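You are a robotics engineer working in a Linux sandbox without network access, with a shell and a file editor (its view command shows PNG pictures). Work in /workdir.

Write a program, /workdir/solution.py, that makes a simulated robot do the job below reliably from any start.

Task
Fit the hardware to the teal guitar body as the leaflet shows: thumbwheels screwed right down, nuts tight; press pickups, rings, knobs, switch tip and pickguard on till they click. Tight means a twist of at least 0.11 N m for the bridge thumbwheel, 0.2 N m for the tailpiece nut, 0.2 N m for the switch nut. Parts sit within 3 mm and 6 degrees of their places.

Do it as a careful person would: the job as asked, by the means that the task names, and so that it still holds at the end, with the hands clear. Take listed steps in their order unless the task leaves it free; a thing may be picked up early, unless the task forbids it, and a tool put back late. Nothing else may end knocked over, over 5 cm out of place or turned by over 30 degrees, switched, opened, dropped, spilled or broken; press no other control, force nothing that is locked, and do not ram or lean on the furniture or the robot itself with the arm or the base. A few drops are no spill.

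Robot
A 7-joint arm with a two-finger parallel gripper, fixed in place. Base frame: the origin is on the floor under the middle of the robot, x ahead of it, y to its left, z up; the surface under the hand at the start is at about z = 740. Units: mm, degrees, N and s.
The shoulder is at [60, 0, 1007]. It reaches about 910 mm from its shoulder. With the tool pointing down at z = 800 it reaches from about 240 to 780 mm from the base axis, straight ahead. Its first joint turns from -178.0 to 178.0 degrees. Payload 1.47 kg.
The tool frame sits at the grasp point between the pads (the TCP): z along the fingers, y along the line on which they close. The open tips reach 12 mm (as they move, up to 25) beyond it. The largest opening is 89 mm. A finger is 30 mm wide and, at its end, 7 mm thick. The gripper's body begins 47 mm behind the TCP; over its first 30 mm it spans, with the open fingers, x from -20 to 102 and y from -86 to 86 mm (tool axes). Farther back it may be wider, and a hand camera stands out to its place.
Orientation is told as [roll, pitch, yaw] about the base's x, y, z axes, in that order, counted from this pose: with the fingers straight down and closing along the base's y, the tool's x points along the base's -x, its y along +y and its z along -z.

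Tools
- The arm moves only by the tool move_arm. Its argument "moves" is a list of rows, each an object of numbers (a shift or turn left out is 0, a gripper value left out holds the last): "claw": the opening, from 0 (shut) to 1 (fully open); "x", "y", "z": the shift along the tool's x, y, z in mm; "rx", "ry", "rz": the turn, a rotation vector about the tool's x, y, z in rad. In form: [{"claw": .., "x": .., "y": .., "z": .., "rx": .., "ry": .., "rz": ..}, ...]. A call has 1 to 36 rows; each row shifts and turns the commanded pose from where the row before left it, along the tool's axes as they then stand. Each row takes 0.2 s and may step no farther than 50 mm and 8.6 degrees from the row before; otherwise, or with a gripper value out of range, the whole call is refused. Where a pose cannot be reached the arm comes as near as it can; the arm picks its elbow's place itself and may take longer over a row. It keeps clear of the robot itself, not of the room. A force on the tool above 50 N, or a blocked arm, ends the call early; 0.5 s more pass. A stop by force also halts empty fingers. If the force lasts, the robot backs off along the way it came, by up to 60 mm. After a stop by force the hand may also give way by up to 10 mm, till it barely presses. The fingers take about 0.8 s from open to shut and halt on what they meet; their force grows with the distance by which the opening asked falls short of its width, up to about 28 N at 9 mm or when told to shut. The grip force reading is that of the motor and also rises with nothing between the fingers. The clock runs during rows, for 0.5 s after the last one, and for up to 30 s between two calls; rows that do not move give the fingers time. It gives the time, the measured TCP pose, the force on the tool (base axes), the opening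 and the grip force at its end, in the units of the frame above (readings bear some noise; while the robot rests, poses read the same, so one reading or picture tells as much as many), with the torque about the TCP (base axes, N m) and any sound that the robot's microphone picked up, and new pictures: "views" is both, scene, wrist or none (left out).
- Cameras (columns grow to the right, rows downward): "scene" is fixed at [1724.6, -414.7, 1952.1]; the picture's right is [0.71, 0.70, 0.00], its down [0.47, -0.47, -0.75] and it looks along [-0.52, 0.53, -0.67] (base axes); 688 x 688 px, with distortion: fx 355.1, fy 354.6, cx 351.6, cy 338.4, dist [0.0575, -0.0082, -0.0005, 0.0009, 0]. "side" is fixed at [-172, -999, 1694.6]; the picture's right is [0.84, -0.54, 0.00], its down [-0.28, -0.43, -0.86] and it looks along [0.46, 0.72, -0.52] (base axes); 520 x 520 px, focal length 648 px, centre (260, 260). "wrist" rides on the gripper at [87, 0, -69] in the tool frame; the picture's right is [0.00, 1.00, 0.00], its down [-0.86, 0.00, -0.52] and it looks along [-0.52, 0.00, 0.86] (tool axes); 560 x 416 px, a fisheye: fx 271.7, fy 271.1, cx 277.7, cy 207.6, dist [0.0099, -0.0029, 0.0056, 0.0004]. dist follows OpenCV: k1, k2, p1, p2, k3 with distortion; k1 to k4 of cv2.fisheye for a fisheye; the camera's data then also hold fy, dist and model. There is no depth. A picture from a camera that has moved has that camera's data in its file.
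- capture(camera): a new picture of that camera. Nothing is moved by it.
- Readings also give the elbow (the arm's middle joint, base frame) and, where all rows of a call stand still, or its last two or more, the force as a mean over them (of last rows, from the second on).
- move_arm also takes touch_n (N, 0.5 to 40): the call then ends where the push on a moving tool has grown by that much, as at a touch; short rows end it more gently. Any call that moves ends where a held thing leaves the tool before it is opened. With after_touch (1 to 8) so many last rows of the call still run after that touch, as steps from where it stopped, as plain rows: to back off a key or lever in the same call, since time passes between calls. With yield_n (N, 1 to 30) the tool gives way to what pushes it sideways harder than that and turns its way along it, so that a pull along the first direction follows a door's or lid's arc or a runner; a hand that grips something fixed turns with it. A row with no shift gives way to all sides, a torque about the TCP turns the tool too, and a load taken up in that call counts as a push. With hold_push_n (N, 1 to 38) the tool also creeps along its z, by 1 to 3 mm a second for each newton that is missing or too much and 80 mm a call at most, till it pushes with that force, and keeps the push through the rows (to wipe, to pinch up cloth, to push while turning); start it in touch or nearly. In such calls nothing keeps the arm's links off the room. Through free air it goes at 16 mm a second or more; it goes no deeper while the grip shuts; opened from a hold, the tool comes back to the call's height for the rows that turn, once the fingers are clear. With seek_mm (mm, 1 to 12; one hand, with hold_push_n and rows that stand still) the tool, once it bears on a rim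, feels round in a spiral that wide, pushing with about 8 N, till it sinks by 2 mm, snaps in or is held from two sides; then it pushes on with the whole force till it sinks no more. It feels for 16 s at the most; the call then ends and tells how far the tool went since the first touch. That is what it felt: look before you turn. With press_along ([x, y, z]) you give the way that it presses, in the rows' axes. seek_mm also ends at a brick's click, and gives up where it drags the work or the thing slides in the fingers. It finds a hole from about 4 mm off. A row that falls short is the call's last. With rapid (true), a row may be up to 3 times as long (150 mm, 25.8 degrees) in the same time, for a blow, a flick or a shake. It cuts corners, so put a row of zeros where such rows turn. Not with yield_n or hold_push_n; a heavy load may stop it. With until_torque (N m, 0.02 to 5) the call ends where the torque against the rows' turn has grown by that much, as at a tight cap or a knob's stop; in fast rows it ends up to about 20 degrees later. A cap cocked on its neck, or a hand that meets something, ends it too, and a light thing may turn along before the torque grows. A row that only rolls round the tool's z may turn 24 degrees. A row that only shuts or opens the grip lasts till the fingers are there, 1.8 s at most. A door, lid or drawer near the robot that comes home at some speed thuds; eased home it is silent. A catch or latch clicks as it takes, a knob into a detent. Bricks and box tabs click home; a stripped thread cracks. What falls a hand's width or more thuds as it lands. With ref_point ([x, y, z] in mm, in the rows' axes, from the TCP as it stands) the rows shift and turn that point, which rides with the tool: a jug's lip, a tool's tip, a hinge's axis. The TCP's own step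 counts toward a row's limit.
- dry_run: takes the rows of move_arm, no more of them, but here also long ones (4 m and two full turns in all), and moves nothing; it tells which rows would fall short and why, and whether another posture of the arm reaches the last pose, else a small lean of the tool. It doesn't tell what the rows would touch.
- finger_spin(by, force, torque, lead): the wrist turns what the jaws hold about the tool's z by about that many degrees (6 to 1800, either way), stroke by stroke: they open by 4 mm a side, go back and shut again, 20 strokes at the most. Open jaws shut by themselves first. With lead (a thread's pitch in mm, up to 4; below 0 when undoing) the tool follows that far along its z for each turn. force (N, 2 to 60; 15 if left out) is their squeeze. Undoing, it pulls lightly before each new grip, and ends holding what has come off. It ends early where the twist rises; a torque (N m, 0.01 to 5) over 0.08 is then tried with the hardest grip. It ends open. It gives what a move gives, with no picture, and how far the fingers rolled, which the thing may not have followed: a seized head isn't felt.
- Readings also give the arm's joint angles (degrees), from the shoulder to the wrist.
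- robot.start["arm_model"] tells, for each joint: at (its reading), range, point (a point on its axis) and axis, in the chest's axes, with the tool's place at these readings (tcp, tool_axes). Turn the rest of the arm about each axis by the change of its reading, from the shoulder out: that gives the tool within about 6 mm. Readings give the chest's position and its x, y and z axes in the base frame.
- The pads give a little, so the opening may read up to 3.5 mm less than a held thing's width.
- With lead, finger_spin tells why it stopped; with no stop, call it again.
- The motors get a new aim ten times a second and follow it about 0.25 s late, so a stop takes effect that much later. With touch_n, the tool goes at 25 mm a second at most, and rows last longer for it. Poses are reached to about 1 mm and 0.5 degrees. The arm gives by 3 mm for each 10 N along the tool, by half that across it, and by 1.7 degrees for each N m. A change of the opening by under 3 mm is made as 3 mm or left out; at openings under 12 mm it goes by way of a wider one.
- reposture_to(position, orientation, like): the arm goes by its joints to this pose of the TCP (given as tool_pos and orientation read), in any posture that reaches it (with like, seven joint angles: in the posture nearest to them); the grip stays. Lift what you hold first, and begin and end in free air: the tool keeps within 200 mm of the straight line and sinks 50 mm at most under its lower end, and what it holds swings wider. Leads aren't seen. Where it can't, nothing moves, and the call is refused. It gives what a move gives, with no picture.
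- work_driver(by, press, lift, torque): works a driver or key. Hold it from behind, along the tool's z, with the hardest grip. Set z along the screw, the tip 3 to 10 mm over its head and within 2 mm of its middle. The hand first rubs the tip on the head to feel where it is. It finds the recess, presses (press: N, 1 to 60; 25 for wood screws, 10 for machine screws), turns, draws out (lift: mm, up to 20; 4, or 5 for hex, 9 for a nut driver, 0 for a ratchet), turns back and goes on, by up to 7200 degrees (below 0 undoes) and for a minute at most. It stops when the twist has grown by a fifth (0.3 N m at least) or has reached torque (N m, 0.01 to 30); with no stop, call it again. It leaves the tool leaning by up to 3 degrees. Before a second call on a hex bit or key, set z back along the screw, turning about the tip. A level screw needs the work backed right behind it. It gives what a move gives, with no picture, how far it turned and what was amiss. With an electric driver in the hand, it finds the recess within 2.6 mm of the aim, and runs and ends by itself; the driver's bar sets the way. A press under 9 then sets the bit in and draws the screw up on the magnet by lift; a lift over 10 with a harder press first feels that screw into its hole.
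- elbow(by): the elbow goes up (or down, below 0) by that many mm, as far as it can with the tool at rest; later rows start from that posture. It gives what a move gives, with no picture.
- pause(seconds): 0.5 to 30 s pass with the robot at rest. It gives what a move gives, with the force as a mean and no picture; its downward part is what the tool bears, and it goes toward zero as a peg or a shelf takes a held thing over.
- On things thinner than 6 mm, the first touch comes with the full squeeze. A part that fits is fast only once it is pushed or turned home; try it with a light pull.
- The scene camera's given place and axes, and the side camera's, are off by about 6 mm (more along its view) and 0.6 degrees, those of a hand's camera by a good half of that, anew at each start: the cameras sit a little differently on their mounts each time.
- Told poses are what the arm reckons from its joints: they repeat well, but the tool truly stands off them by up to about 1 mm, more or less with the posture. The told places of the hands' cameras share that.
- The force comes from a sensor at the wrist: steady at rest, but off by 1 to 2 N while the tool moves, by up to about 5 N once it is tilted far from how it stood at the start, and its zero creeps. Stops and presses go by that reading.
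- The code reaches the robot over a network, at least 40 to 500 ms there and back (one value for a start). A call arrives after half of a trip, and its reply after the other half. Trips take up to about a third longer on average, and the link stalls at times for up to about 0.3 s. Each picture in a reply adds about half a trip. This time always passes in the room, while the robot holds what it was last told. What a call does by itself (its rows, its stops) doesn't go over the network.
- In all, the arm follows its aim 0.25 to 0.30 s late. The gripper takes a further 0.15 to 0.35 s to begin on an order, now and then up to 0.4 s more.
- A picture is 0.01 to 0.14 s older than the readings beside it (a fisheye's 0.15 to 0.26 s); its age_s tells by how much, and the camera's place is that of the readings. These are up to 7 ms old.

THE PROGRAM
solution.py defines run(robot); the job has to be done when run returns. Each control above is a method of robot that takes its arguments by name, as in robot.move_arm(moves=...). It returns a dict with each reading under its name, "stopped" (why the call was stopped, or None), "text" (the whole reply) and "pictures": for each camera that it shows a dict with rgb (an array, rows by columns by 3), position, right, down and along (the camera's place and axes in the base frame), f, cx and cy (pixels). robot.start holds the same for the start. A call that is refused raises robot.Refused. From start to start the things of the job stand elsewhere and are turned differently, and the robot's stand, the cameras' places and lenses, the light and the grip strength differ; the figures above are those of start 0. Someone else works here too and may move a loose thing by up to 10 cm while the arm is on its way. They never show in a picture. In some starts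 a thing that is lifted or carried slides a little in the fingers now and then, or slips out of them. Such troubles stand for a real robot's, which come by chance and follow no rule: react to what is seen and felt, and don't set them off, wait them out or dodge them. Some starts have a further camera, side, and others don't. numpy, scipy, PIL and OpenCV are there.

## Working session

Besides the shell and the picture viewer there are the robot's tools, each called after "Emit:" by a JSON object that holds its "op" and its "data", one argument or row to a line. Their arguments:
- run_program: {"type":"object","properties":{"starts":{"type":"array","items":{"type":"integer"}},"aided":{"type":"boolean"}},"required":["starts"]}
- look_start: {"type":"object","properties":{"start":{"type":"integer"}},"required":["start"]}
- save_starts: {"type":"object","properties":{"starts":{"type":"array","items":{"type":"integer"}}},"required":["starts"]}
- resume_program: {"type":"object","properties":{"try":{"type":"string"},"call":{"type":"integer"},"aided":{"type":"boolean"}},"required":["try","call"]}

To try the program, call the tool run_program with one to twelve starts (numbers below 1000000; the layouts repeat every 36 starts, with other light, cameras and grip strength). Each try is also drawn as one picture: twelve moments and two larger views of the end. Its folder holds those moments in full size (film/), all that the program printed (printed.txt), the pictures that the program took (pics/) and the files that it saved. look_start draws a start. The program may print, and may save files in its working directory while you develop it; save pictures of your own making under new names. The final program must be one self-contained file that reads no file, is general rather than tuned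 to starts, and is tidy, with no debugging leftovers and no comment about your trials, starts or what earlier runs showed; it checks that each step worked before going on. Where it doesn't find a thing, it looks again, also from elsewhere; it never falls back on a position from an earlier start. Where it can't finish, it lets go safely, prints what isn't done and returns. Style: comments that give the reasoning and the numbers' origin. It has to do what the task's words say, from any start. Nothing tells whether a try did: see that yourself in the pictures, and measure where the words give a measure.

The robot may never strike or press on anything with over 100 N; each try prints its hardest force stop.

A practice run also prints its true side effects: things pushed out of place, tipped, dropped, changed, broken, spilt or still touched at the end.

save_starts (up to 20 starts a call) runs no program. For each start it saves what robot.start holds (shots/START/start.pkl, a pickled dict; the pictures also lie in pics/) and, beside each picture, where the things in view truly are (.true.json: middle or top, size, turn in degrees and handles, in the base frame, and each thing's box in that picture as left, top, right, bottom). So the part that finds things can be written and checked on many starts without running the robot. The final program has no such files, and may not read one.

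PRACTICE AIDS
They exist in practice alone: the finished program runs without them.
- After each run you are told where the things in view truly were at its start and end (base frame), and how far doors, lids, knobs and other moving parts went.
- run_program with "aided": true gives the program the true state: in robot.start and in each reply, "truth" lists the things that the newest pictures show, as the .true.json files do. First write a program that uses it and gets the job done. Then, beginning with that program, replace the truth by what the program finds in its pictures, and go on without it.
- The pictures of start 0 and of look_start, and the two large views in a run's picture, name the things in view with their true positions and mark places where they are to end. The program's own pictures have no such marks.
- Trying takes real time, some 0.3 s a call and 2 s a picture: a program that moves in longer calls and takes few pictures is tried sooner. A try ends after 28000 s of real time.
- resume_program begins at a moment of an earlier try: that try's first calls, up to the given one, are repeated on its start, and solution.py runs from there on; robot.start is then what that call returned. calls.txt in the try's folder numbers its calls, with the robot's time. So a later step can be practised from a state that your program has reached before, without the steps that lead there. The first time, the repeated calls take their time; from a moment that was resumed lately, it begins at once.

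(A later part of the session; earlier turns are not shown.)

```bash
cd /workdir; ls; ls dev; wc -l dev/p*.py; ls runs | tail -15
```

```text
dev
old
pics
runs
shots
solution.py
start0
v
__pycache__
build.py
buildlog.py
cam.py
core0.py
dbg.py
dbgs.py
ed.py
evall.py
evs.py
evslip.py
exp2.py
exp3.py
harness.py
lab.py
lg.sh
mock.py
offline.py
p1_geom.py
p2_shape.py
p3_pic.py
p4_parts.py
p5_arm.py
p6_grasp.py
p7_find.py
p8_scene.py
p9_job.py
replay.py
resurvey.py
stress.py
sumlog.py
    98 dev/p1_geom.py
   142 dev/p2_shape.py
   212 dev/p3_pic.py
   141 dev/p4_parts.py
   293 dev/p5_arm.py
    96 dev/p6_grasp.py
   279 dev/p7_find.py
   252 dev/p8_scene.py
   515 dev/p9_job.py
  2028 total
030_start1038
030_start1039
030_start1040
031_start1009
031_start1011
031_start1012
031_start1014
031_start1016
031_start1017
031_start1019
031_start1044
031_start1046
031_start1049
031_start1051
031_start1054
```

```bash
cd /workdir; cat dev/p8_scene.py
```

```text
from p7_find import *


# ---------------------------------------------------------------- The bench

def draw_body(chart, B, top, cavity):
    """Draws the body at the pose B into a map, with one value for its top and one for its cavities."""
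    outline = [cells(apply(B, np.c_[OUTLINE, np.zeros(len(OUTLINE))]))]
    cv2.fillPoly(chart, outline, top)
    cv2.polylines(chart, outline, True, top, 2)   # a margin for the outline's error
    for y, width in CAVITIES:
        cv2.fillConvexPoly(chart, cells(apply(B, rect(67, width - 4, 0, (0, y)))), cavity)
    return chart


def match_body(pics):
    """A rough pose of the body, or None: its outline, less the bare wood of the cavities, laid over the teal."""
    maps, seen = mosaic(pics, TOP, ["teal"])
    chart, best, most = (maps["teal"] - 0.4) * seen, None, 2500   # about what a fifth of the top scores
    for yaw in range(-180, 180, 3):
        mask = draw_body(np.zeros((231, 231), np.float32), pose(np.r_[GRID[115, 115], TOP], turn(Z, yaw)), 1, -1)
        score = cv2.filter2D(chart.astype(np.float32), -1, mask, borderType=cv2.BORDER_CONSTANT)
        if score.max() > most:
            best, most = pose(np.r_[GRID[np.unravel_index(score.argmax(), score.shape)], TOP], turn(Z, yaw)), score.max()
    return best


def still_there(pics, part):
    found = refit(best_views(pics, middle(part)), part.kind, part.T)
    return found.quality > 0.45 and gap(found.T, part.T)[0] < 3


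class Scene:
    """What is known of the bench: the body, the parts on it, the loose parts and the lie of the land."""

    def __init__(self, arm):
        self.arm = arm
        self.B = None       # the body's pose
        self.fitted = []    # (kind, pose on the body) of the parts that are home
        self.loose = []     # the other parts, with the one that is being worked on first
        self.duds = []      # matches that have failed a close look or many grasps, and so may be mere look-alikes
        self.stale = True   # whether things may lie where they haven't been seen
        self.surveys = 0
        self.land = np.full(GRID.shape[:2], BENCH)

    def placed(self):
        return [Part(kind, self.B @ D) for kind, D in self.fitted]

    def assembly(self):
        return [(SHAPES[kind], self.B @ D) for kind, D in self.fitted]

    def whole(self):
        """The body with all that is fitted to it, as one shape."""
        return joined([(BODY, np.eye(4))] + [(SHAPES[kind], D) for kind, D in self.fitted])

    def wanted(self):
        return census(STEPS) - census(self.placed())

    def drop(self, part):
        self.loose = [p for p in self.loose if p is not part]

    def find_body(self):
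        """Finds the body by its colour, then by its posts and cavities; the first time, these also place the camera."""
        arm, first = self.arm, self.B is None
        pics = [arm.look()] if first else []
        if first:
            arm.eye.wood = wood_colour(pics[0])   # the reference for all colours
        for y in (0, 0, 200, -200):
            pics = pics or arm.orbit(np.array((520, y, BENCH)), 260)
            rough = match_body(pics)
            if rough is not None:
                pics = arm.orbit(apply(rough, (-35, 30, 0)), 125, (-135, -45, 45, 135))   # amid the posts and pots
                if self.fit_body(pics, [rough, match_body(pics)], first):
                    return
            pics = []
        raise Trouble("the body isn't found")

    def fit_body(self, pics, guesses, calibrate):
        """Fits the body from round each guess, since a post may be taken for its shadow; returns whether one fit holds."""
        eye, shape, tries = self.arm.eye, self.whole(), []
        for B, shift in itertools.product([B for B in guesses if B is not None], [(0, 0, 0), *rect(10, 10, 0)]):
            if calibrate:
                eye.mount = MOUNT
            found = fit(pics, shape, shifted(B, shift), (14, 10, 8, 6, 4, 3, 2, 2), (20, 20, 0.2, 0.3, 0.3, 10),
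                        eye=eye if calibrate else None)
            tries.append((found, eye.mount))
        found, eye.mount = max(tries, key=lambda pair: pair[0].quality)
        note("body", found.T, found.quality, eye.mount, eye.told)
        if found.quality > LIKELY:
            self.B = found.T
        return found.quality > LIKELY

    def follow_body(self, pics, others=()):
        """The body lies loose: returns whether it is still there, and takes up small shifts.

        With its parts it matches to 0.5 or better, and to under 0.3 when it has moved. As these have play,
        the body's own posts and cavities have the last word on its pose.
        """
        sigma = (3, 3, 0.05, 0.05, 0.05, 0.5)
        found = fit(pics, self.whole(), self.B, (6, 4, 3, 2, 2), sigma, others=others)
        note("follow", inv(self.B) @ found.T, found.quality)
        if found.quality > 0.37:
            self.B = fit(pics, BODY, found.T, (3, 2, 2), sigma, others=self.assembly() + list(others)).T
        return found.quality > 0.37

    def survey(self, sought):
        """Looks over the whole bench for the parts that are still wanted; each new look is from elsewhere.

        Only the kind that is sought can have fallen on the body, so no other is looked for up there.
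        """
        pics, (dx, dy) = [], [(0, 0), (40, -50), (-40, 50)][self.surveys % 3]
        self.surveys += 1
        # From 215 mm up a picture spans a tray, and a small part is still some 15 pixels wide.
        for x, y in ((430, -330), (630, -330), (430, 0), (575, 0), (430, 330), (630, 330)):
            pics += self.arm.orbit(np.array((x + dx * (x < 500), self.B[1, 3] + y + dy * np.sign(y), BENCH + 5)), 215)
        if not self.follow_body(pics[6:12]):
            self.find_body()
        raised, bulky, free = zones(mosaic(pics, TRAY + 4, ("wood", "felt", "cream", "teal", "plain"))[0])
        self.chart_land(raised, bulky)
        # What still lies as it was last seen is kept: a close look has told more of it than these pictures do.
        self.loose = [part for part in self.loose if part.quality > SURE and still_there(pics, part)]
        self.duds = [part for part in self.duds if still_there(pics, part)]
        self.stale, doubtful = False, list(self.duds)
        for area, floors, slopes in self.places(free):
            missing = self.wanted() - census(self.loose)
            if floors[-1] > TOP:
                missing &= census(seat for seat in STEPS if seat.kind == sought)
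            if missing:
                known = self.placed() + self.loose + self.duds
                maps, _ = mosaic(pics, np.median(floors) + 7, {"dark", *(COLOURS[kind] for kind in missing)})
                # On the body, a part may lie on top of one of another kind.
                area = without(area, [part for part in known if part.kind in missing or floors[0] < TRAY])
                for part in identify(pics, maps, area, missing, floors, known, slopes):
                    (self.loose if part.quality > SURE else doubtful).append(part)
        # A doubtful match is worth a close look as long as its kind is wanted.
        missing = self.wanted() - census(self.loose)
        for part in sorted(doubtful, key=lambda part: -part.quality):
            if part.kind in missing and not clashes(part, self.loose):
                self.loose.append(part)
        self.duds = [part for part in self.duds if not clashes(part, self.loose)]
        note("survey", *[f"\n    {p.kind} {middle(p).round().tolist()} tilt {angle(p.T[:3, 2], Z):.0f} q {p.quality:.2f} {p.hue:.2f}" for p in self.loose], "missing", dict(self.wanted() - census(self.loose)))

    def places(self, free):
        """Where a part may lie, the likeliest first: the area, its floors, and the part's slopes there."""
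        # Beyond the trays stand the box and a tray of leads, one of which has a plug just like the switch tip.
        # These are left out, and so is the leaflet with its drawings of the parts.
        x, y = np.moveaxis(GRID - self.B[:2, 3], -1, 0)
        inside = (np.abs(y) < np.where(x < -160, 560, 480)) * (1 - grown(self.land > TRAY, 8))
        body = draw_body(np.zeros(x.shape), self.B, 1, 1)
        free, top, mat = inside * free, inside * grown(body, 24), inside * grown(self.land == MAT, 30) * (1 - body)
        near = np.max([free, top, mat], 0)
        # What has slipped out of the hand may also lie on the mat, on the body or in a cavity, or across posts and
        # fitted parts; a long part may lean on any of these.
        return ((free, (BENCH, MAT, TRAY), (0,)), (mat, (BENCH, MAT), (0,)),
                (top, np.add(TOP, (-12, 0, 4)), (0,)), (top, np.add(TOP, (10, 16, 22)), (0,)),
                (near, np.add(TOP, (-7, 0, 7, 14)), SLOPES), (near, np.add(TOP, (-35, -28, -21, -14)), SLOPES))

    def chart_land(self, raised, bulky):
        """Maps the heights of all that stands on the bench, but for the body and the parts."""
        x, y = np.moveaxis(GRID - self.B[:2, 3], -1, 0)
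        # The mat ends 222 mm from the body's middle, where the trays begin; round their felt runs a 5 mm wooden rim.
        land = np.where(grown(raised, 4) > 0, MAT, BENCH)
        land[grown(raised * (np.abs(y) > 222), 12) > 0] = TRAY
        land[(closed(bulky, 100) > 0) & (np.abs(y) > 330)] = BOX
        leaflet = (bulky > 0) & (x > 140) & (np.abs(y) < 330)
        if leaflet.any():
            # The leaflet stands behind the body and leans back by 1 in 4 from its foot.
            foot = x[leaflet].min() - 4
            sides = y[leaflet & (x < foot + 35)]
            behind = (x > foot) & (y > sides.min() - 6) & (y < sides.max() + 6)
            land[behind] = BENCH + 4 * (x[behind] - foot)
        self.land = land
        self.arm.tall = np.dstack([GRID, land])[::3, ::3][land[::3, ::3] > CRUISE]

    def heights(self, skip=None):
        """A height map of the bench with all that is on it, except one part."""
        chart = draw_body(self.land.copy(), self.B, TOP, TOP - 12)
        loose = [(SHAPES[p.kind], p.T) for p in self.loose + self.duds if p is not skip]
        for shape, T in [(BODY, self.B), (STRAP_BUTTON, self.B)] + self.assembly() + loose + self.arm.bumps:
            paint(chart, shape, T)
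        return chart

    def obstacles(self, point, skip=None):
        """Points of the height map round a place: all within reach of the fingers, fewer out to that of the wrist."""
        points = np.dstack([GRID, self.heights(skip)])
        distance = np.abs(GRID - point[:2]).max(2)
        far = points[::4, ::4][(distance[::4, ::4] > 75) & (distance[::4, ::4] < 280)]
        return np.r_[points[distance <= 75], far]

    def clearing(self):
        """The roomiest place on the bare bench near x = 400, where the hand can lean every way."""
        room = np.minimum(ndimage.distance_transform_edt(self.heights() < BENCH + 1) * CELL, 110)
        score = room - 0.15 * np.linalg.norm((GRID - (400, 0)) * (6, 1), axis=2)
        return np.r_[GRID[np.unravel_index(score.argmax(), score.shape)], BENCH]

    def close_look(self, part):
        """The part's pose from close by, or None if it isn't there any more."""
        point, kind, shape = middle(part), part.kind, SHAPES[part.kind]
        pics = self.arm.orbit(point)
        # It may have rolled or tipped, so it is searched for afresh; but the pose that is known has its say, too.
        slope = 90 - angle(part.T[:3, 0], Z) if kind not in ROUND else 0
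        if 6 < abs(slope) < 45:
            level = align(part.T[:3, 0], part.T[:3, 0] * (1, 1, 0)) @ part.T[:3, :3]
            floors = point[2] + ((shape.points - shape.middle) @ level[2]).min() + np.array((-5, 0, 5))
            found = search(pics, kind, point, floors, 21, slopes=(-slope, 0, slope))
        else:
            foot = apply(part.T, shape.points)[:, 2].min()
            floors = footings(kind, (BENCH, MAT, TRAY)) if foot < TRAY + 4 else np.add(foot, (-4, 0, 4))
            found = search(pics, kind, point, floors, 10)
        known = max((refit(pics, kind, shifted(part.T, by)) for by in (0 * Z, *rect(7, 7, 0))), key=lambda p: p.quality)
        placed = self.placed()
        best = max([p for p in found if not clashes(p, placed)] + [known], key=lambda p: p.merit)
        note("close", kind, best.T, best.quality, best.hue, "known", known.quality, known.hue)
        # In the hand's shade a part may lose all of its colour, so clear edges alone bear out a known pose.
        sound = [p for p in (best, known) if plausible(p) or p is known and p.quality > SURE]
        if not sound or clashes(best, placed):
            return None
        best = max(sound, key=lambda p: p.quality) if known.quality > SURE else sound[0]
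        if kind.endswith(("pickup", "ring")):
            return best._replace(T=right_way_up(pics, kind, best.T))
        if kind in TWO_FACED:
            return best._replace(T=max((best.T, turned_over(kind, best.T)), key=lambda T: T[:3, 2] @ part.T[:3, 2]))
        return best

    def locate(self, kind):
        """A loose part of this kind, seen from close by. The bench is looked over again when none is where it was."""
        for attempt in range(5):
            if attempt or self.stale:
                self.survey(kind)
            # One that surely lies on the body goes first, since it is in the way there.
            ours = [p for p in self.loose if p.kind == kind]
            for part in sorted(ours, key=lambda p: middle(p)[2] < TOP - 10 or p.quality < SURE):
                self.drop(part)
                found = self.close_look(part)
                if found:
                    self.loose.insert(0, found)
                    return found
                self.duds.append(part)
        raise Lost(f"no loose {kind} is found")

    def distrust(self, kind):
        """Has the next look search for a rival to the part of this kind that was last tried."""
        if self.loose and self.loose[0].kind == kind:
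            self.duds.append(self.loose.pop(0))
        self.stale = True

    def tick_off(self, seat):
        """Notes a part as fitted, and forgets what was noted on the way there."""
        self.fitted.append((seat.kind, seat_pose(seat, seat.z)))
        wanted, home = self.wanted(), self.placed()[-1:]
        self.loose = [p for p in self.loose if p.kind in wanted and not clashes(p, home)]
        self.duds, self.arm.bumps = [], []
```

```bash
cd /workdir; sed -n 1,270p dev/p9_job.py
```

```text
from p8_scene import *


# ---------------------------------------------------------------- Taking and turning parts

def next_lies(part):
    """The lies that get a part upright or one step nearer to that, the best first.

    Each is a list of the part's directions that may point up, with their costs.
    """
    up = part.T[:3, :3].T @ Z
    tilt, side = angle(up, Z), unit(up * (1, 1, 0)) if abs(up[2]) < 0.995 else Y
    if tilt <= 45:
        return [[(Z, 0)]]
    # A part that is let go within 12 degrees of upright settles by itself.
    upright = [(Z, 0), (turn(np.cross(Z, side), 12) @ Z, 1.5)]
    # One move turns a part by 120 degrees at most, so one that is upside down goes on its side first.
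    if part.kind in ROUND:
        return [upright, [(turn(Z, a) @ side, 0) for a in (ANY if tilt > 160 else (0,))]]
    if not part.kind.endswith("pickup"):
        # A slim one can also be set on one end, past the plumb, and falls the rest of the way.
        upright += [(turn(Y, a) @ Z, abs(a) / 10) for a in (-70, -55, -35, 35, 55, 70)]
    on_end, on_side = [(X, 0), (-X, 0)], [(Y, 0), (-Y, 0)]
    return [upright] + [on_end] * (part.kind in ("bridge", "tailpiece")) + [on_side] * (part.kind not in STILTS)


class Hand:
    """Gets hold of parts however they lie."""

    def __init__(self, arm, scene):
        self.arm, self.scene = arm, scene
        self.kind = self.grasp = None   # of the part that is held
        self.H = None                   # its pose in the tool frame
        self.source = None              # the tool's pose when it took the part

    def plan(self, part, targets, leans, least_bite):
        """The best grasp that suits both the part as it lies and one of the targets, and that target; or None.

        The targets are (pose, extra cost). No grasp costs less than its slant and 0.4, which ends the search early.
        """
        P, reaches, best, most = part.T, self.arm.reaches, None, 30.0
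        here, there = self.scene.obstacles(middle(part), part), self.scene.obstacles(targets[0][0][:3, 3], part)
        options = [(min(g.slant(P, D) + extra for D, extra in targets), g) for g in grasps(part.kind, P, leans)]
        for least, g in sorted(options, key=lambda option: option[0]):
            if least + 0.4 >= most:
                break
            # The fingers open by 8 mm more than the part's width, or by 4 where room is short.
            wide, narrow = g.room(P, here, 8), g.room(P, here, 4)
            room, play = (wide, 8) if g.best(wide, 8)[1] > min(g.best(narrow, 4)[1] - 0.5, 5) else (narrow, 4)
            grasp, bite, cost = g.best(room, play)
            if bite < least_bite or least + cost >= most or not reaches(P @ grasp.G @ pose(-8 * Z)):
                continue
            for D, extra in targets:
                if g.slant(P, D) + extra + cost < most:
                    grasp, bite, both = g.best(np.minimum(room, g.room(D, there, 4)), play)
                    total = g.slant(P, D) + extra + both
                    if bite >= least_bite and total < most and reaches(D @ grasp.G) and reaches(P @ grasp.G):
                        best, most = (grasp, D), total - 0.02
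        if best:  # dev
            note("plan", part.kind, most, best[0].bite, best[0].play, P @ best[0].G, best[1] @ best[0].G)
        return best

    def pick(self, part, planned):
        """Takes a part and lifts it; a look, the way down, the width and a light pull each have to be right."""
        arm, kind, T = self.arm, part.kind, part.T @ planned.G
        width, play = planned.width, planned.play
        arm.grip(width + play)
        arm.travel(T @ pose(-25 * Z))
        # Someone may have moved it meanwhile. The fingers hide some of it, so half its former match will do.
        still = fit([arm.look()], SHAPES[kind], part.T, (4, 3, 2, 2), (1, 1, 0.5, 2, 2, 2))
        note("still", inv(part.T) @ still.T, still.quality)
        if still.quality < 0.45 * part.quality:
            raise Trouble(f"the {kind} is no longer where it was")
        arm.settle(T @ pose(-25 * Z))
        short = arm.feel(T)
        on_floor = not hand_fits(shifted(T, -2 * Z), width, play, self.scene.obstacles(middle(part), part))
        if planned.bite < 4.5 and short < 1.5 and on_floor:
            # A shallow hold on a floor needs the last millimetre: the tips go down till they touch.
            arm.feel(shifted(T, -2 * Z), step=1, force=2)
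            arm.shift(0.3 * Z)
        grasp = Grasp(inv(part.T) @ arm.T, width, planned.faces, play=play)
        note("down", short, grasp.bite, arm.force)
        if short > 2 and grasp.bite < min(0.6 * planned.bite, 4):
            raise arm.bumped(f"the fingers don't get round the {kind}")
        arm.grip(0)
        note("gripped", arm.width)
        if not -3.5 < arm.width - width < 2.5:   # the pads give by up to 3.5 mm
            arm.grip(width + play)
            raise Trouble(f"the fingers didn't close on the {kind}'s sides")
        self.scene.drop(part)
        self.kind, self.grasp, self.source, arm.held = kind, grasp, arm.T, arm.width
        # The pads draw the part into their middle.
        H = inv(grasp.G)
        self.take_up(shifted(H, -apply(H, grasp.faces.mean((0, 1)))[1] * Y))
        if arm.feel(shifted(arm.T, 25 * Z), step=10, force=8) > 10:   # far more than a part weighs
            self.release(play)
            raise Stuck(f"the {kind} is stuck")
        arm.clicked = False

    def take_up(self, H):
        self.H, self.arm.load = H, apply(H, SHAPES[self.kind].points)

    def measure(self, pic):
        """Fits the held part in a picture. It can slide and turn only in the plane of the pads."""
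        shape, T, axes = SHAPES[self.kind], pic.tool @ self.H, pic.tool[:3, :3]
        found = fit([pic], shape, T, (4, 3, 2, 2), (1, 0.4, 0.4, 0.3, 0.5, 0.7), axes)
        tries = [fit([pic], shape, shifted(T, axes @ shift), (8, 6, 4, 3, 2, 2), (4, 0.4, 4, 0.3, 8, 0.7), axes)
                 for shift in ((0, 0, 0), (0, 0, 4), (4, 0, 0), (-4, 0, 0))]
        slid = max(tries, key=lambda f: f.quality)
        note("hand", self.kind, inv(T) @ found.T, found.quality, inv(T) @ slid.T, slid.quality, "TRUTH", T)
        # One picture tells depth poorly, so a slide is believed only if it matches much better.
        found = slid if slid.quality > 1.3 * found.quality + 0.05 else found
        if found.quality < 0.2:
            raise Trouble(f"the {self.kind} isn't seen where the fingers took it")
        self.take_up(inv(pic.tool) @ found.T)

    def release(self, play):
        self.arm.forget_load()
        self.arm.grip(self.grasp.width + play)

    def set_down(self, T, play):
        """Lowers the held part, with the tool going to T, till it touches, and lets go."""
        arm = self.arm
        arm.travel(shifted(T, 15 * Z))
        arm.feel(shifted(T, -4 * Z), step=2, force=2)
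        self.scene.loose.insert(0, Part(self.kind, arm.T @ self.H))
        self.release(play)
        arm.withdraw()

    def clear(self):
        """After trouble: puts back what is held, and draws the open fingers away. Returns whether it put one back."""
        arm, put_back = self.arm, False
        if arm.held:
            try:
                self.set_down(self.source, self.grasp.play)
                put_back = True
            except Trouble as trouble:
                print(trouble)
                self.scene.stale = True
        if arm.held:
            self.release(8)
        if arm.lowest(arm.T) < CRUISE - 15:
            arm.withdraw()
        return put_back

    def regrasp(self, part):
        """Stands a part that leans, lies or can't be held well upright on the bare bench, or gets it nearer to that.

        Returns whether there was a way to take it. A shallow bite is tried only where there is no deeper one.
        """
        shape, spot, choices = SHAPES[part.kind], self.scene.clearing(), next_lies(part)
        up, in_the_open = part.T[:3, :3].T @ Z, np.linalg.norm(middle(part) - spot) < 70
        for least_bite, choice in itertools.product((2.8, 1.8, 0.8), choices):
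            # Merely moving a part that lies on its side in the open is the last resort.
            if least_bite > 1 and in_the_open and up[2] < 0.7 and any(top @ up > 0.97 for top, _ in choice):
                continue
            turns = [(turn(Z, yaw) @ align(top, Z), extra) for top, extra in choice for yaw in ANY]
            # A thin part may be let go 4 mm up, which leaves room for the fingertips.
            targets = [(pose(spot - (R @ shape.middle) * (1, 1, 0) + (fall - (shape.points @ R[2]).min()) * Z, R),
                        extra + fall / 2) for R, extra in turns for fall in ((0, 4) if part.kind in STILTS else (0,))]
            plan = self.plan(part, targets, range(-180, 180, 5), least_bite)
            if plan:
                self.pick(part, plan[0])
                self.set_down(plan[1] @ inv(self.H), 10)
                if choice is choices[0]:
                    T = self.scene.loose[0].T
                    self.scene.loose[0] = part._replace(T=stood_up(T, shape.points[(shape.points @ T[2, :3]).argmin()]))
                return True
        return False

    def lane(self, part, least_gain):
        """The best way to slide a part with the shut fingers to where it has more room, by least_gain mm; or None.

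        Returns the tool's pose at the start, the way to go, and whether the fingers drag the part by its top.
        """
        centre, corners, chart = middle(part), apply(part.T, SHAPES[part.kind].points), self.scene.heights(part)
        level, top = corners[:, 2].min() + 3, corners[:, 2].max()
        room = np.minimum(ndimage.distance_transform_edt(chart < level) * CELL, 55)   # 55 mm is all that the hand needs
        points = np.dstack([GRID, chart])[chart > level]
        points = points[np.abs(points[:, :2] - centre[:2]).max(1) < 420]
        summit = corners[corners[:, 2] > top - 1.5].mean(0) - centre
        # A drag takes a part with a level top along; one that lies or leans may only roll or rock.
        doubt = 0 if abs(part.T[2, 2]) > 0.97 else 6
        best, most = None, read(room, centre) + least_gain
        for yaw, side, sense in itertools.product(range(0, 360, 15), (0, -3, 3, -6, 6), (1, -1)):
            # The camera trails or leads, whichever the wrist allows. The fingers are 30 mm wide: for a push they
            # come down 4 mm behind the part, for a drag on its top or 9 mm ahead of that.
            R = tool_axes(yaw)
            way = sense * R[:, 0]
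            reach = (corners - centre) @ way
            for drag, offset, cost in ((False, (reach.min() - 19) * way, 2), (True, summit, doubt),
                                       (True, summit + 9 * way, doubt + 1)):
                start = pose(np.r_[(centre + offset + side * R[:, 1])[:2], (top if drag else level) + finger_reach(0)], R)
                for length in (0, *range(14, 100 if drag else 300, 14)):
                    T, there = shifted(start, length * way), centre + (length - 4 * (not drag)) * way
                    # It may step down from a tray or the plate, but not off the body or into a cavity.
                    if (not 330 < there[0] < 780 or length and not level - 13 < read(chart, there + reach.max() * way) < level
                            or not hand_fits(T, 0, 0, points[np.abs(points[:, :2] - T[:2, 3]).max(1) < 160])):
                        break
                    gain = read(room, there) - length / 20 - abs(side) / 3 - cost
                    if length and gain > most and self.arm.reaches(T) and self.arm.reaches(start):
                        best, most = (start, length * way, drag), gain
        note("slide", part.kind, most - read(room, centre), *(best or ()))
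        return best

    def slide(self, part, least_gain):
        """Slides a part that is hemmed in to where it has more room. Returns whether there was a lane for that."""
        arm, lane = self.arm, self.lane(part, least_gain)
        if lane is None:
            return False
        start, way, drag = lane
        arm.grip(0)
        arm.travel(shifted(start, 25 * Z))
        if arm.feel(shifted(start, -3 * drag * Z), step=2, force=2) > 2 + 4 * drag:
            raise arm.bumped(f"the fingers don't get at the {part.kind}")
        if drag:
            arm.shift(-1.2 * Z)   # some 4 N, by the arm's give
        arm.feel(shifted(arm.T, way), step=4, force=6)
        moved = (arm.T[:3, 3] - start[:3, 3]) * (1, 1, 0)
        back = 0 * Z if drag else -3.5 * unit(moved)
        self.scene.drop(part)
        self.scene.loose.insert(0, part._replace(T=shifted(part.T, moved + back)))
        arm.move(shifted(arm.T, back), shifted(arm.T, back + 25 * Z), step=10)
        return True

    def make_room(self, part):
        """For a part that can't be taken: slides it into the open, or moves a neighbour away, or at least shifts it."""
        scene, core = self.scene, apply(part.T, SHAPES[part.kind].core)
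        if self.slide(part, 6):
            return
        for other in scene.loose[1:]:
            if other.kind not in STILTS and cdist(core, apply(other.T, SHAPES[other.kind].core)).min() < 25:
                scene.drop(other)
                found = scene.close_look(other)
                if found:
                    scene.loose.append(found)
                    if self.regrasp(found):
                        return
                scene.stale |= not found
        if not self.slide(part, -15):
            self.arm.bumps = []   # they bar more than was in the way
            scene.distrust(part.kind)
            raise Trouble(f"the {part.kind} can't be taken as it lies")

    def fetch(self, seat):
        """Takes the part for a seat, held so that it can go on; returns the pose on the body to bring it to."""
        shape, thin = SHAPES[seat.kind], seat.kind in STILTS
        for attempt in range(6):
            part = self.scene.locate(seat.kind)
            B, upright = self.scene.B, stood_up(part.T, shape.middle)
            # A fit tells heights to about 2 mm, so a lesser slope is taken for none.
            level = np.abs(apply(upright, shape.points) - apply(part.T, shape.points))[:, 2].max() < 2.2
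            if level:
                part = self.scene.loose[0] = part._replace(T=upright)
            if level or thin and part.T[2, 2] > 0.85:
                # A thin part may be let go a little above its place, once it is on its posts.
                falls = range(0, 9 if seat.how == "lay" else 5, 2) if thin else (0,)
                z = seat.z if seat.how == "press" else seat.on
                targets = [(B @ seat_pose(seat, z + fall, yaw), fall / 4) for yaw in seat.yaws for fall in falls]
                # The plates lie so far out that the hand has to lean. Other parts are held straight, and are
                # first moved into the open if the bite would be shallow.
                leans, least_bite = (range(-55, 56, 5), 0.8) if thin else ((0,), 1.5 if attempt else 2.8)
                plan = self.plan(part, targets, leans, least_bite)
                if plan:
                    self.pick(part, plan[0])
                    return inv(B) @ plan[1]
            if not self.regrasp(part):
                self.make_room(part)
        raise Trouble(f"the {seat.kind} doesn't come to stand upright")
```

```bash
cd /workdir; sed -n 270,520p dev/p9_job.py
```

```text
# ---------------------------------------------------------------- Fitting parts

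class Job:
    """Brings each part to its seat, fastens it, and checks it."""

    attempts = 15   # for each part

    def __init__(self, robot):
        self.arm = Arm(robot)
        self.scene = Scene(self.arm)
        self.hand = Hand(self.arm, self.scene)
        self.brought = False   # whether the part that is being worked on may be on its seat by now

    def height(self):
        """Height of the held part's underside over the body."""
        return (inv(self.scene.B) @ self.arm.T @ self.hand.H)[2, 3]

    def put_on(self, seat, D):
        """Lowers the held part onto its post or into its cavity, to the pose D on the body."""
        arm, scene, hand = self.arm, self.scene, self.hand
        goal = max(D[2, 3], seat.on)
        caught = goal + min(2.5, (seat.entry - goal) / 2)   # a part that stops above this has caught on something

        def tool_at(z):
            return scene.B @ shifted(D, (z - D[2, 3]) * Z) @ inv(hand.H)

        planned = tool_at(seat.entry + 10)
        arm.travel(planned)
        for _ in range(3):
            # The part and the body are measured in one picture, so the errors of camera and arm cancel.
            pic = arm.look()
            hand.measure(pic)
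            if not scene.follow_body([pic], [(SHAPES[seat.kind], pic.tool @ hand.H)]):
                scene.find_body()
                arm.travel(tool_at(seat.entry + 10))
                continue
            if not arm.reaches(tool_at(goal)) or angle(tool_at(goal)[:3, 2], planned[:3, 2]) > 25:
                break   # it has turned too far in the fingers
            arm.move(tool_at(seat.entry + 10), tool_at(seat.entry + 4), step=5)
            arm.settle(tool_at(seat.entry + 4))
            arm.feel(tool_at(goal - (2 if D[2, 3] <= seat.on else 0)), step=2)
            note("touch", inv(scene.B) @ arm.T @ hand.H, arm.force)
            if self.height() > caught and not arm.clicked:
                down = arm.T[:3, :3].T @ -Z
                arm.call("move_arm", moves=[{}] * 3, hold_push_n=6, seek_mm=3, press_along=down.tolist())
                note("seek", inv(scene.B) @ arm.T @ hand.H, arm.force)
            if self.height() < caught or arm.clicked:
                return
            arm.shift((seat.entry + 10 - self.height()) * Z, step=5)
        raise Trouble(f"the {seat.kind} doesn't go on")

    def straddle(self, seat, width):
        """Lowers the open fingers round a part on its thread, in line with the tailpiece so that one can feel its hump."""
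        arm, tips = self.arm, SCREWS[seat.kind][1]
        T = self.scene.B @ pose((*seat.at, tips + finger_reach(width)), tool_axes(90 if arm.q[6] > 0 else -90))
        if gap(T, arm.T)[0] > 20:
            arm.grip(width + 8)
            arm.travel(shifted(T, 25 * Z))
        else:
            arm.move(pose(T[:3, 3] + 6 * Z, arm.T[:3, :3]), shifted(T, 6 * Z))
        if arm.feel(shifted(T, 6 * Z), step=2) < 2:
            arm.settle(shifted(T, 6 * Z))
        if arm.feel(T, step=1, force=2) > 4:
            raise Trouble(f"the fingers don't get round the {seat.kind}")
        note("straddle", arm.T[:3, 3] - T[:3, 3], arm.told[2, 3])

    def screw(self, seat):
        """Spins the part down its thread and on to a twist well over the one asked for.

        Returns whether it took the whole thread's turns, at 270 degrees a millimetre or more, to get there.
        """
        arm, needed, width = self.arm, SCREWS[seat.kind][0], HOLDS[seat.kind][0][1]
        if arm.held:
            self.hand.release(8)
        # The longest thread takes some 2300 degrees and the pads slip at about 0.27 N m, so fingers that have rolled
        # far more are slipping, and the margin of twist is then made smaller.
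        rolled = 0.0
        while rolled < 5000:
            self.straddle(seat, width)
            margin = float(np.interp(rolled, (2800, 4200), (0.07, 0.01)))
            # The part travels down between the pads; a token lead has the robot tell why it stopped.
            reply = arm.call("finger_spin", by=1800, force=15, torque=needed + margin, lead=0.1)
            rolled += max(abs(reply["fingers rolled"]), 100)
            # The fingers end some 10 mm wider than what they held; a bare post would resist, too.
            if arm.width < width + 4:
                arm.grip(width + 8)
                raise Trouble(f"the {seat.kind} isn't between the fingers")
            if "torque asked for" in str(reply["stopped"]):
                arm.withdraw()
                return rolled > 270 * (seat.on - seat.z)
        raise self.turn_down(seat, "doesn't get tight")

    def turn_down(self, seat, why):
        """Gives up a part on its seat, so that it is taken off again; a two-faced one is then tried the other way up."""
        T = self.scene.B @ seat_pose(seat, seat.z)
        self.scene.loose.insert(0, Part(seat.kind, turned_over(seat.kind, T) if seat.kind in TWO_FACED else T))
        self.brought = False
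        return Trouble(f"the {seat.kind} {why}")

    def push(self, most):
        """Presses straight down, harder step by step, till a click or till the force is `most`; then unloads.

        The arm gives by about 0.5 mm a newton and bends outward as it does, so each step also takes back the side force.
        """
        arm, start, rest, given = self.arm, self.arm.T, self.arm.force, np.zeros(3)
        for _ in range(40):
            load = arm.force - rest
            if arm.clicked or load[2] > most or given[2] < -35:
                break
            step = np.r_[np.clip(0.15 * load[:2], -0.6, 0.6), -np.clip((most + 0.7 - load[2]) / 2.2, 0.4, 2)]
            given += step
            if arm.call("move_arm", moves=[row(step @ arm.T[:3, :3]), {}, {}])["stopped"]:
                given[:] = 0   # after a stop the robot has unloaded by itself
                break
        note("push", arm.T[:3, 3] - start[:3, 3], arm.force - rest, arm.clicked)
        back = (arm.T[2, 3] - start[2, 3]) * Z - given
        arm.call("move_arm", moves=[row(back @ arm.T[:3, :3] / 4)] * 4 + [{}] * 2)

    def push_top(self, seat, z, most):
        """Presses with the fingertips on a part whose underside is at the height z.

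        A ring clicks only if it is pressed on both sides, so there the fingers straddle the pickup, 1 mm off it.
        """
        arm, top, width = self.arm, SHAPES[seat.kind].points[:, 2].max(), 40 * (seat.kind == "ring")
        T = self.scene.B @ pose((*seat.at, z + top + finger_reach(width)), tool_axes(180))
        arm.travel(shifted(T, 15 * Z))
        arm.grip(width)
        arm.settle(shifted(T, 15 * Z))
        arm.feel(shifted(T, -4 * Z), step=2, force=2)
        self.push(most)
        if width:
            arm.grip(width + 6)   # under load they close on the pickup, and would pull it out
        arm.withdraw()

    def press(self, seat):
        """Presses the part till it clicks: the clips take up to 45 N, and the robot stops at 50.

        A small part is first pressed in the grip, which keeps it straight.
        """
        arm = self.arm
        if seat.kind in ROUND:
            self.push(44)
        self.hand.release(4)
        arm.withdraw()
        # If a ring's last sound was a pop, that may have been the pickup inside it.
        inside = [s for s in STEPS if seat.kind == "ring" and s.at == seat.at and s.kind != "ring"]
        for target in [seat, seat] + inside:
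            if not arm.clicked:
                self.push_top(target, target.on, 47)
        if not arm.clicked:
            raise self.turn_down(seat, "doesn't click")
        return True

    def lay(self, seat):
        """Lets the part down on its posts; one that has stuck on them gets a light push. Only a look can tell the result."""
        if self.arm.held:
            self.hand.release(4)
            self.arm.withdraw()
        else:
            self.push_top(seat, seat.z + 4, 8)
        return False

    def inspect(self, seat):
        """The part that is seen at a seat, or None, and how far it is above home (infinitely if it is over 3 mm askew)."""
        scene, shape = self.scene, SHAPES[seat.kind]
        centre = (*seat.at, seat.z + shape.middle[2])
        pics = self.arm.orbit(apply(scene.B, centre))
        if not scene.follow_body(pics, [(shape, scene.B @ seat_pose(seat, seat.z))]):
            scene.find_body()
            pics = self.arm.orbit(apply(scene.B, centre))
        fits = [fit(pics, shape, scene.B @ seat_pose(seat, z), (4, 3, 2, 2), (3, 3, 3, 5, 5, 5), others=scene.assembly())
                for z in np.unique(np.r_[np.arange(seat.z, seat.entry + 1, 3), seat.on, seat.entry])]
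        part = max((judge(pics, seat.kind, found) for found in fits), key=lambda p: p.merit)
        off = inv(scene.B @ seat_pose(seat, seat.z)) @ part.T
        note("inspect", seat.kind, off, part.quality, part.hue)
        if part.quality < 0.38 or part.hue < 0.3:   # a bare post matches to 0.3 at most
            return None, np.inf
        # A round part is too small for its tilt to be told; of a long one the worse end counts.
        length = 0 if seat.kind in ROUND else shape.points[:, 0].max()
        centred = np.hypot(*off[:2, 3]) + abs(off[1, 0]) * length < 3
        return part, off[2, 3] + abs(off[2, 0]) * length if centred else np.inf

    def fit_part(self, seat):
        """Works on a seat till its part is felt, heard or seen to be home."""
        scene, fasten = self.scene, {"screw": self.screw, "press": self.press, "lay": self.lay}[seat.how]
        self.brought = self.arm.clicked = fastened = False
        for attempt in range(self.attempts):
            try:
                if self.hand.clear():
                    self.brought = False
                part, above = self.inspect(seat) if self.brought else (None, np.inf)
                if above < 2 and (fastened or seat.how == "press" and self.arm.clicked):
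                    break
                # What is on its thread is screwed on, and what has stuck on its posts is pushed, twice at the most.
                # Anything else is taken afresh.
                highest = {"screw": seat.on + 2, "lay": seat.entry - 3 if attempt % 3 else 0, "press": -np.inf}[seat.how]
                if seat.z + above >= highest:
                    if part:
                        scene.loose.insert(0, part)
                    scene.stale |= self.brought and not part
                    self.brought = False
                    D = self.hand.fetch(seat)
                    self.brought = True
                    self.put_on(seat, D)
                if fasten(seat):
                    break
                fastened = True
            except Lost:
                raise
            except Trouble as trouble:
                print(f"{trouble}; trying again")
                note("TROUBLE", trouble)
                # A part that has slipped onto its seat may have clicked in there: what then resists a pull is fast.
                self.brought |= isinstance(trouble, Stuck)
                fastened = isinstance(trouble, Stuck) and seat.how == "press"
                scene.stale |= isinstance(trouble, Slip) or attempt >= 2
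                if attempt % 4 == 3 and not self.brought:
                    scene.distrust(seat.kind)
        else:
            raise Trouble(f"the {seat.kind} doesn't get home")
        scene.tick_off(seat)

    def assemble(self):
        self.scene.find_body()
        for seat in STEPS:
            note("=====", seat.kind, self)
            self.fit_part(seat)

    def park(self):
        """Leaves the hand empty, open and well away from the work."""
        self.hand.clear()
        self.arm.travel(pose((400, 0, 1000), tool_axes(180)))
        self.arm.grip(WIDEST)


def run(robot):
    job = Job(robot)
    for stage in (job.assemble, job.park):
        try:
            stage()
        except Trouble as trouble:
            print(f"Stopped: {trouble}.")
    left = [seat.kind for seat in STEPS[len(job.scene.fitted):]]
    print("Not fitted: " + ", ".join(left) + "." if left else "All the hardware is fitted.")
```

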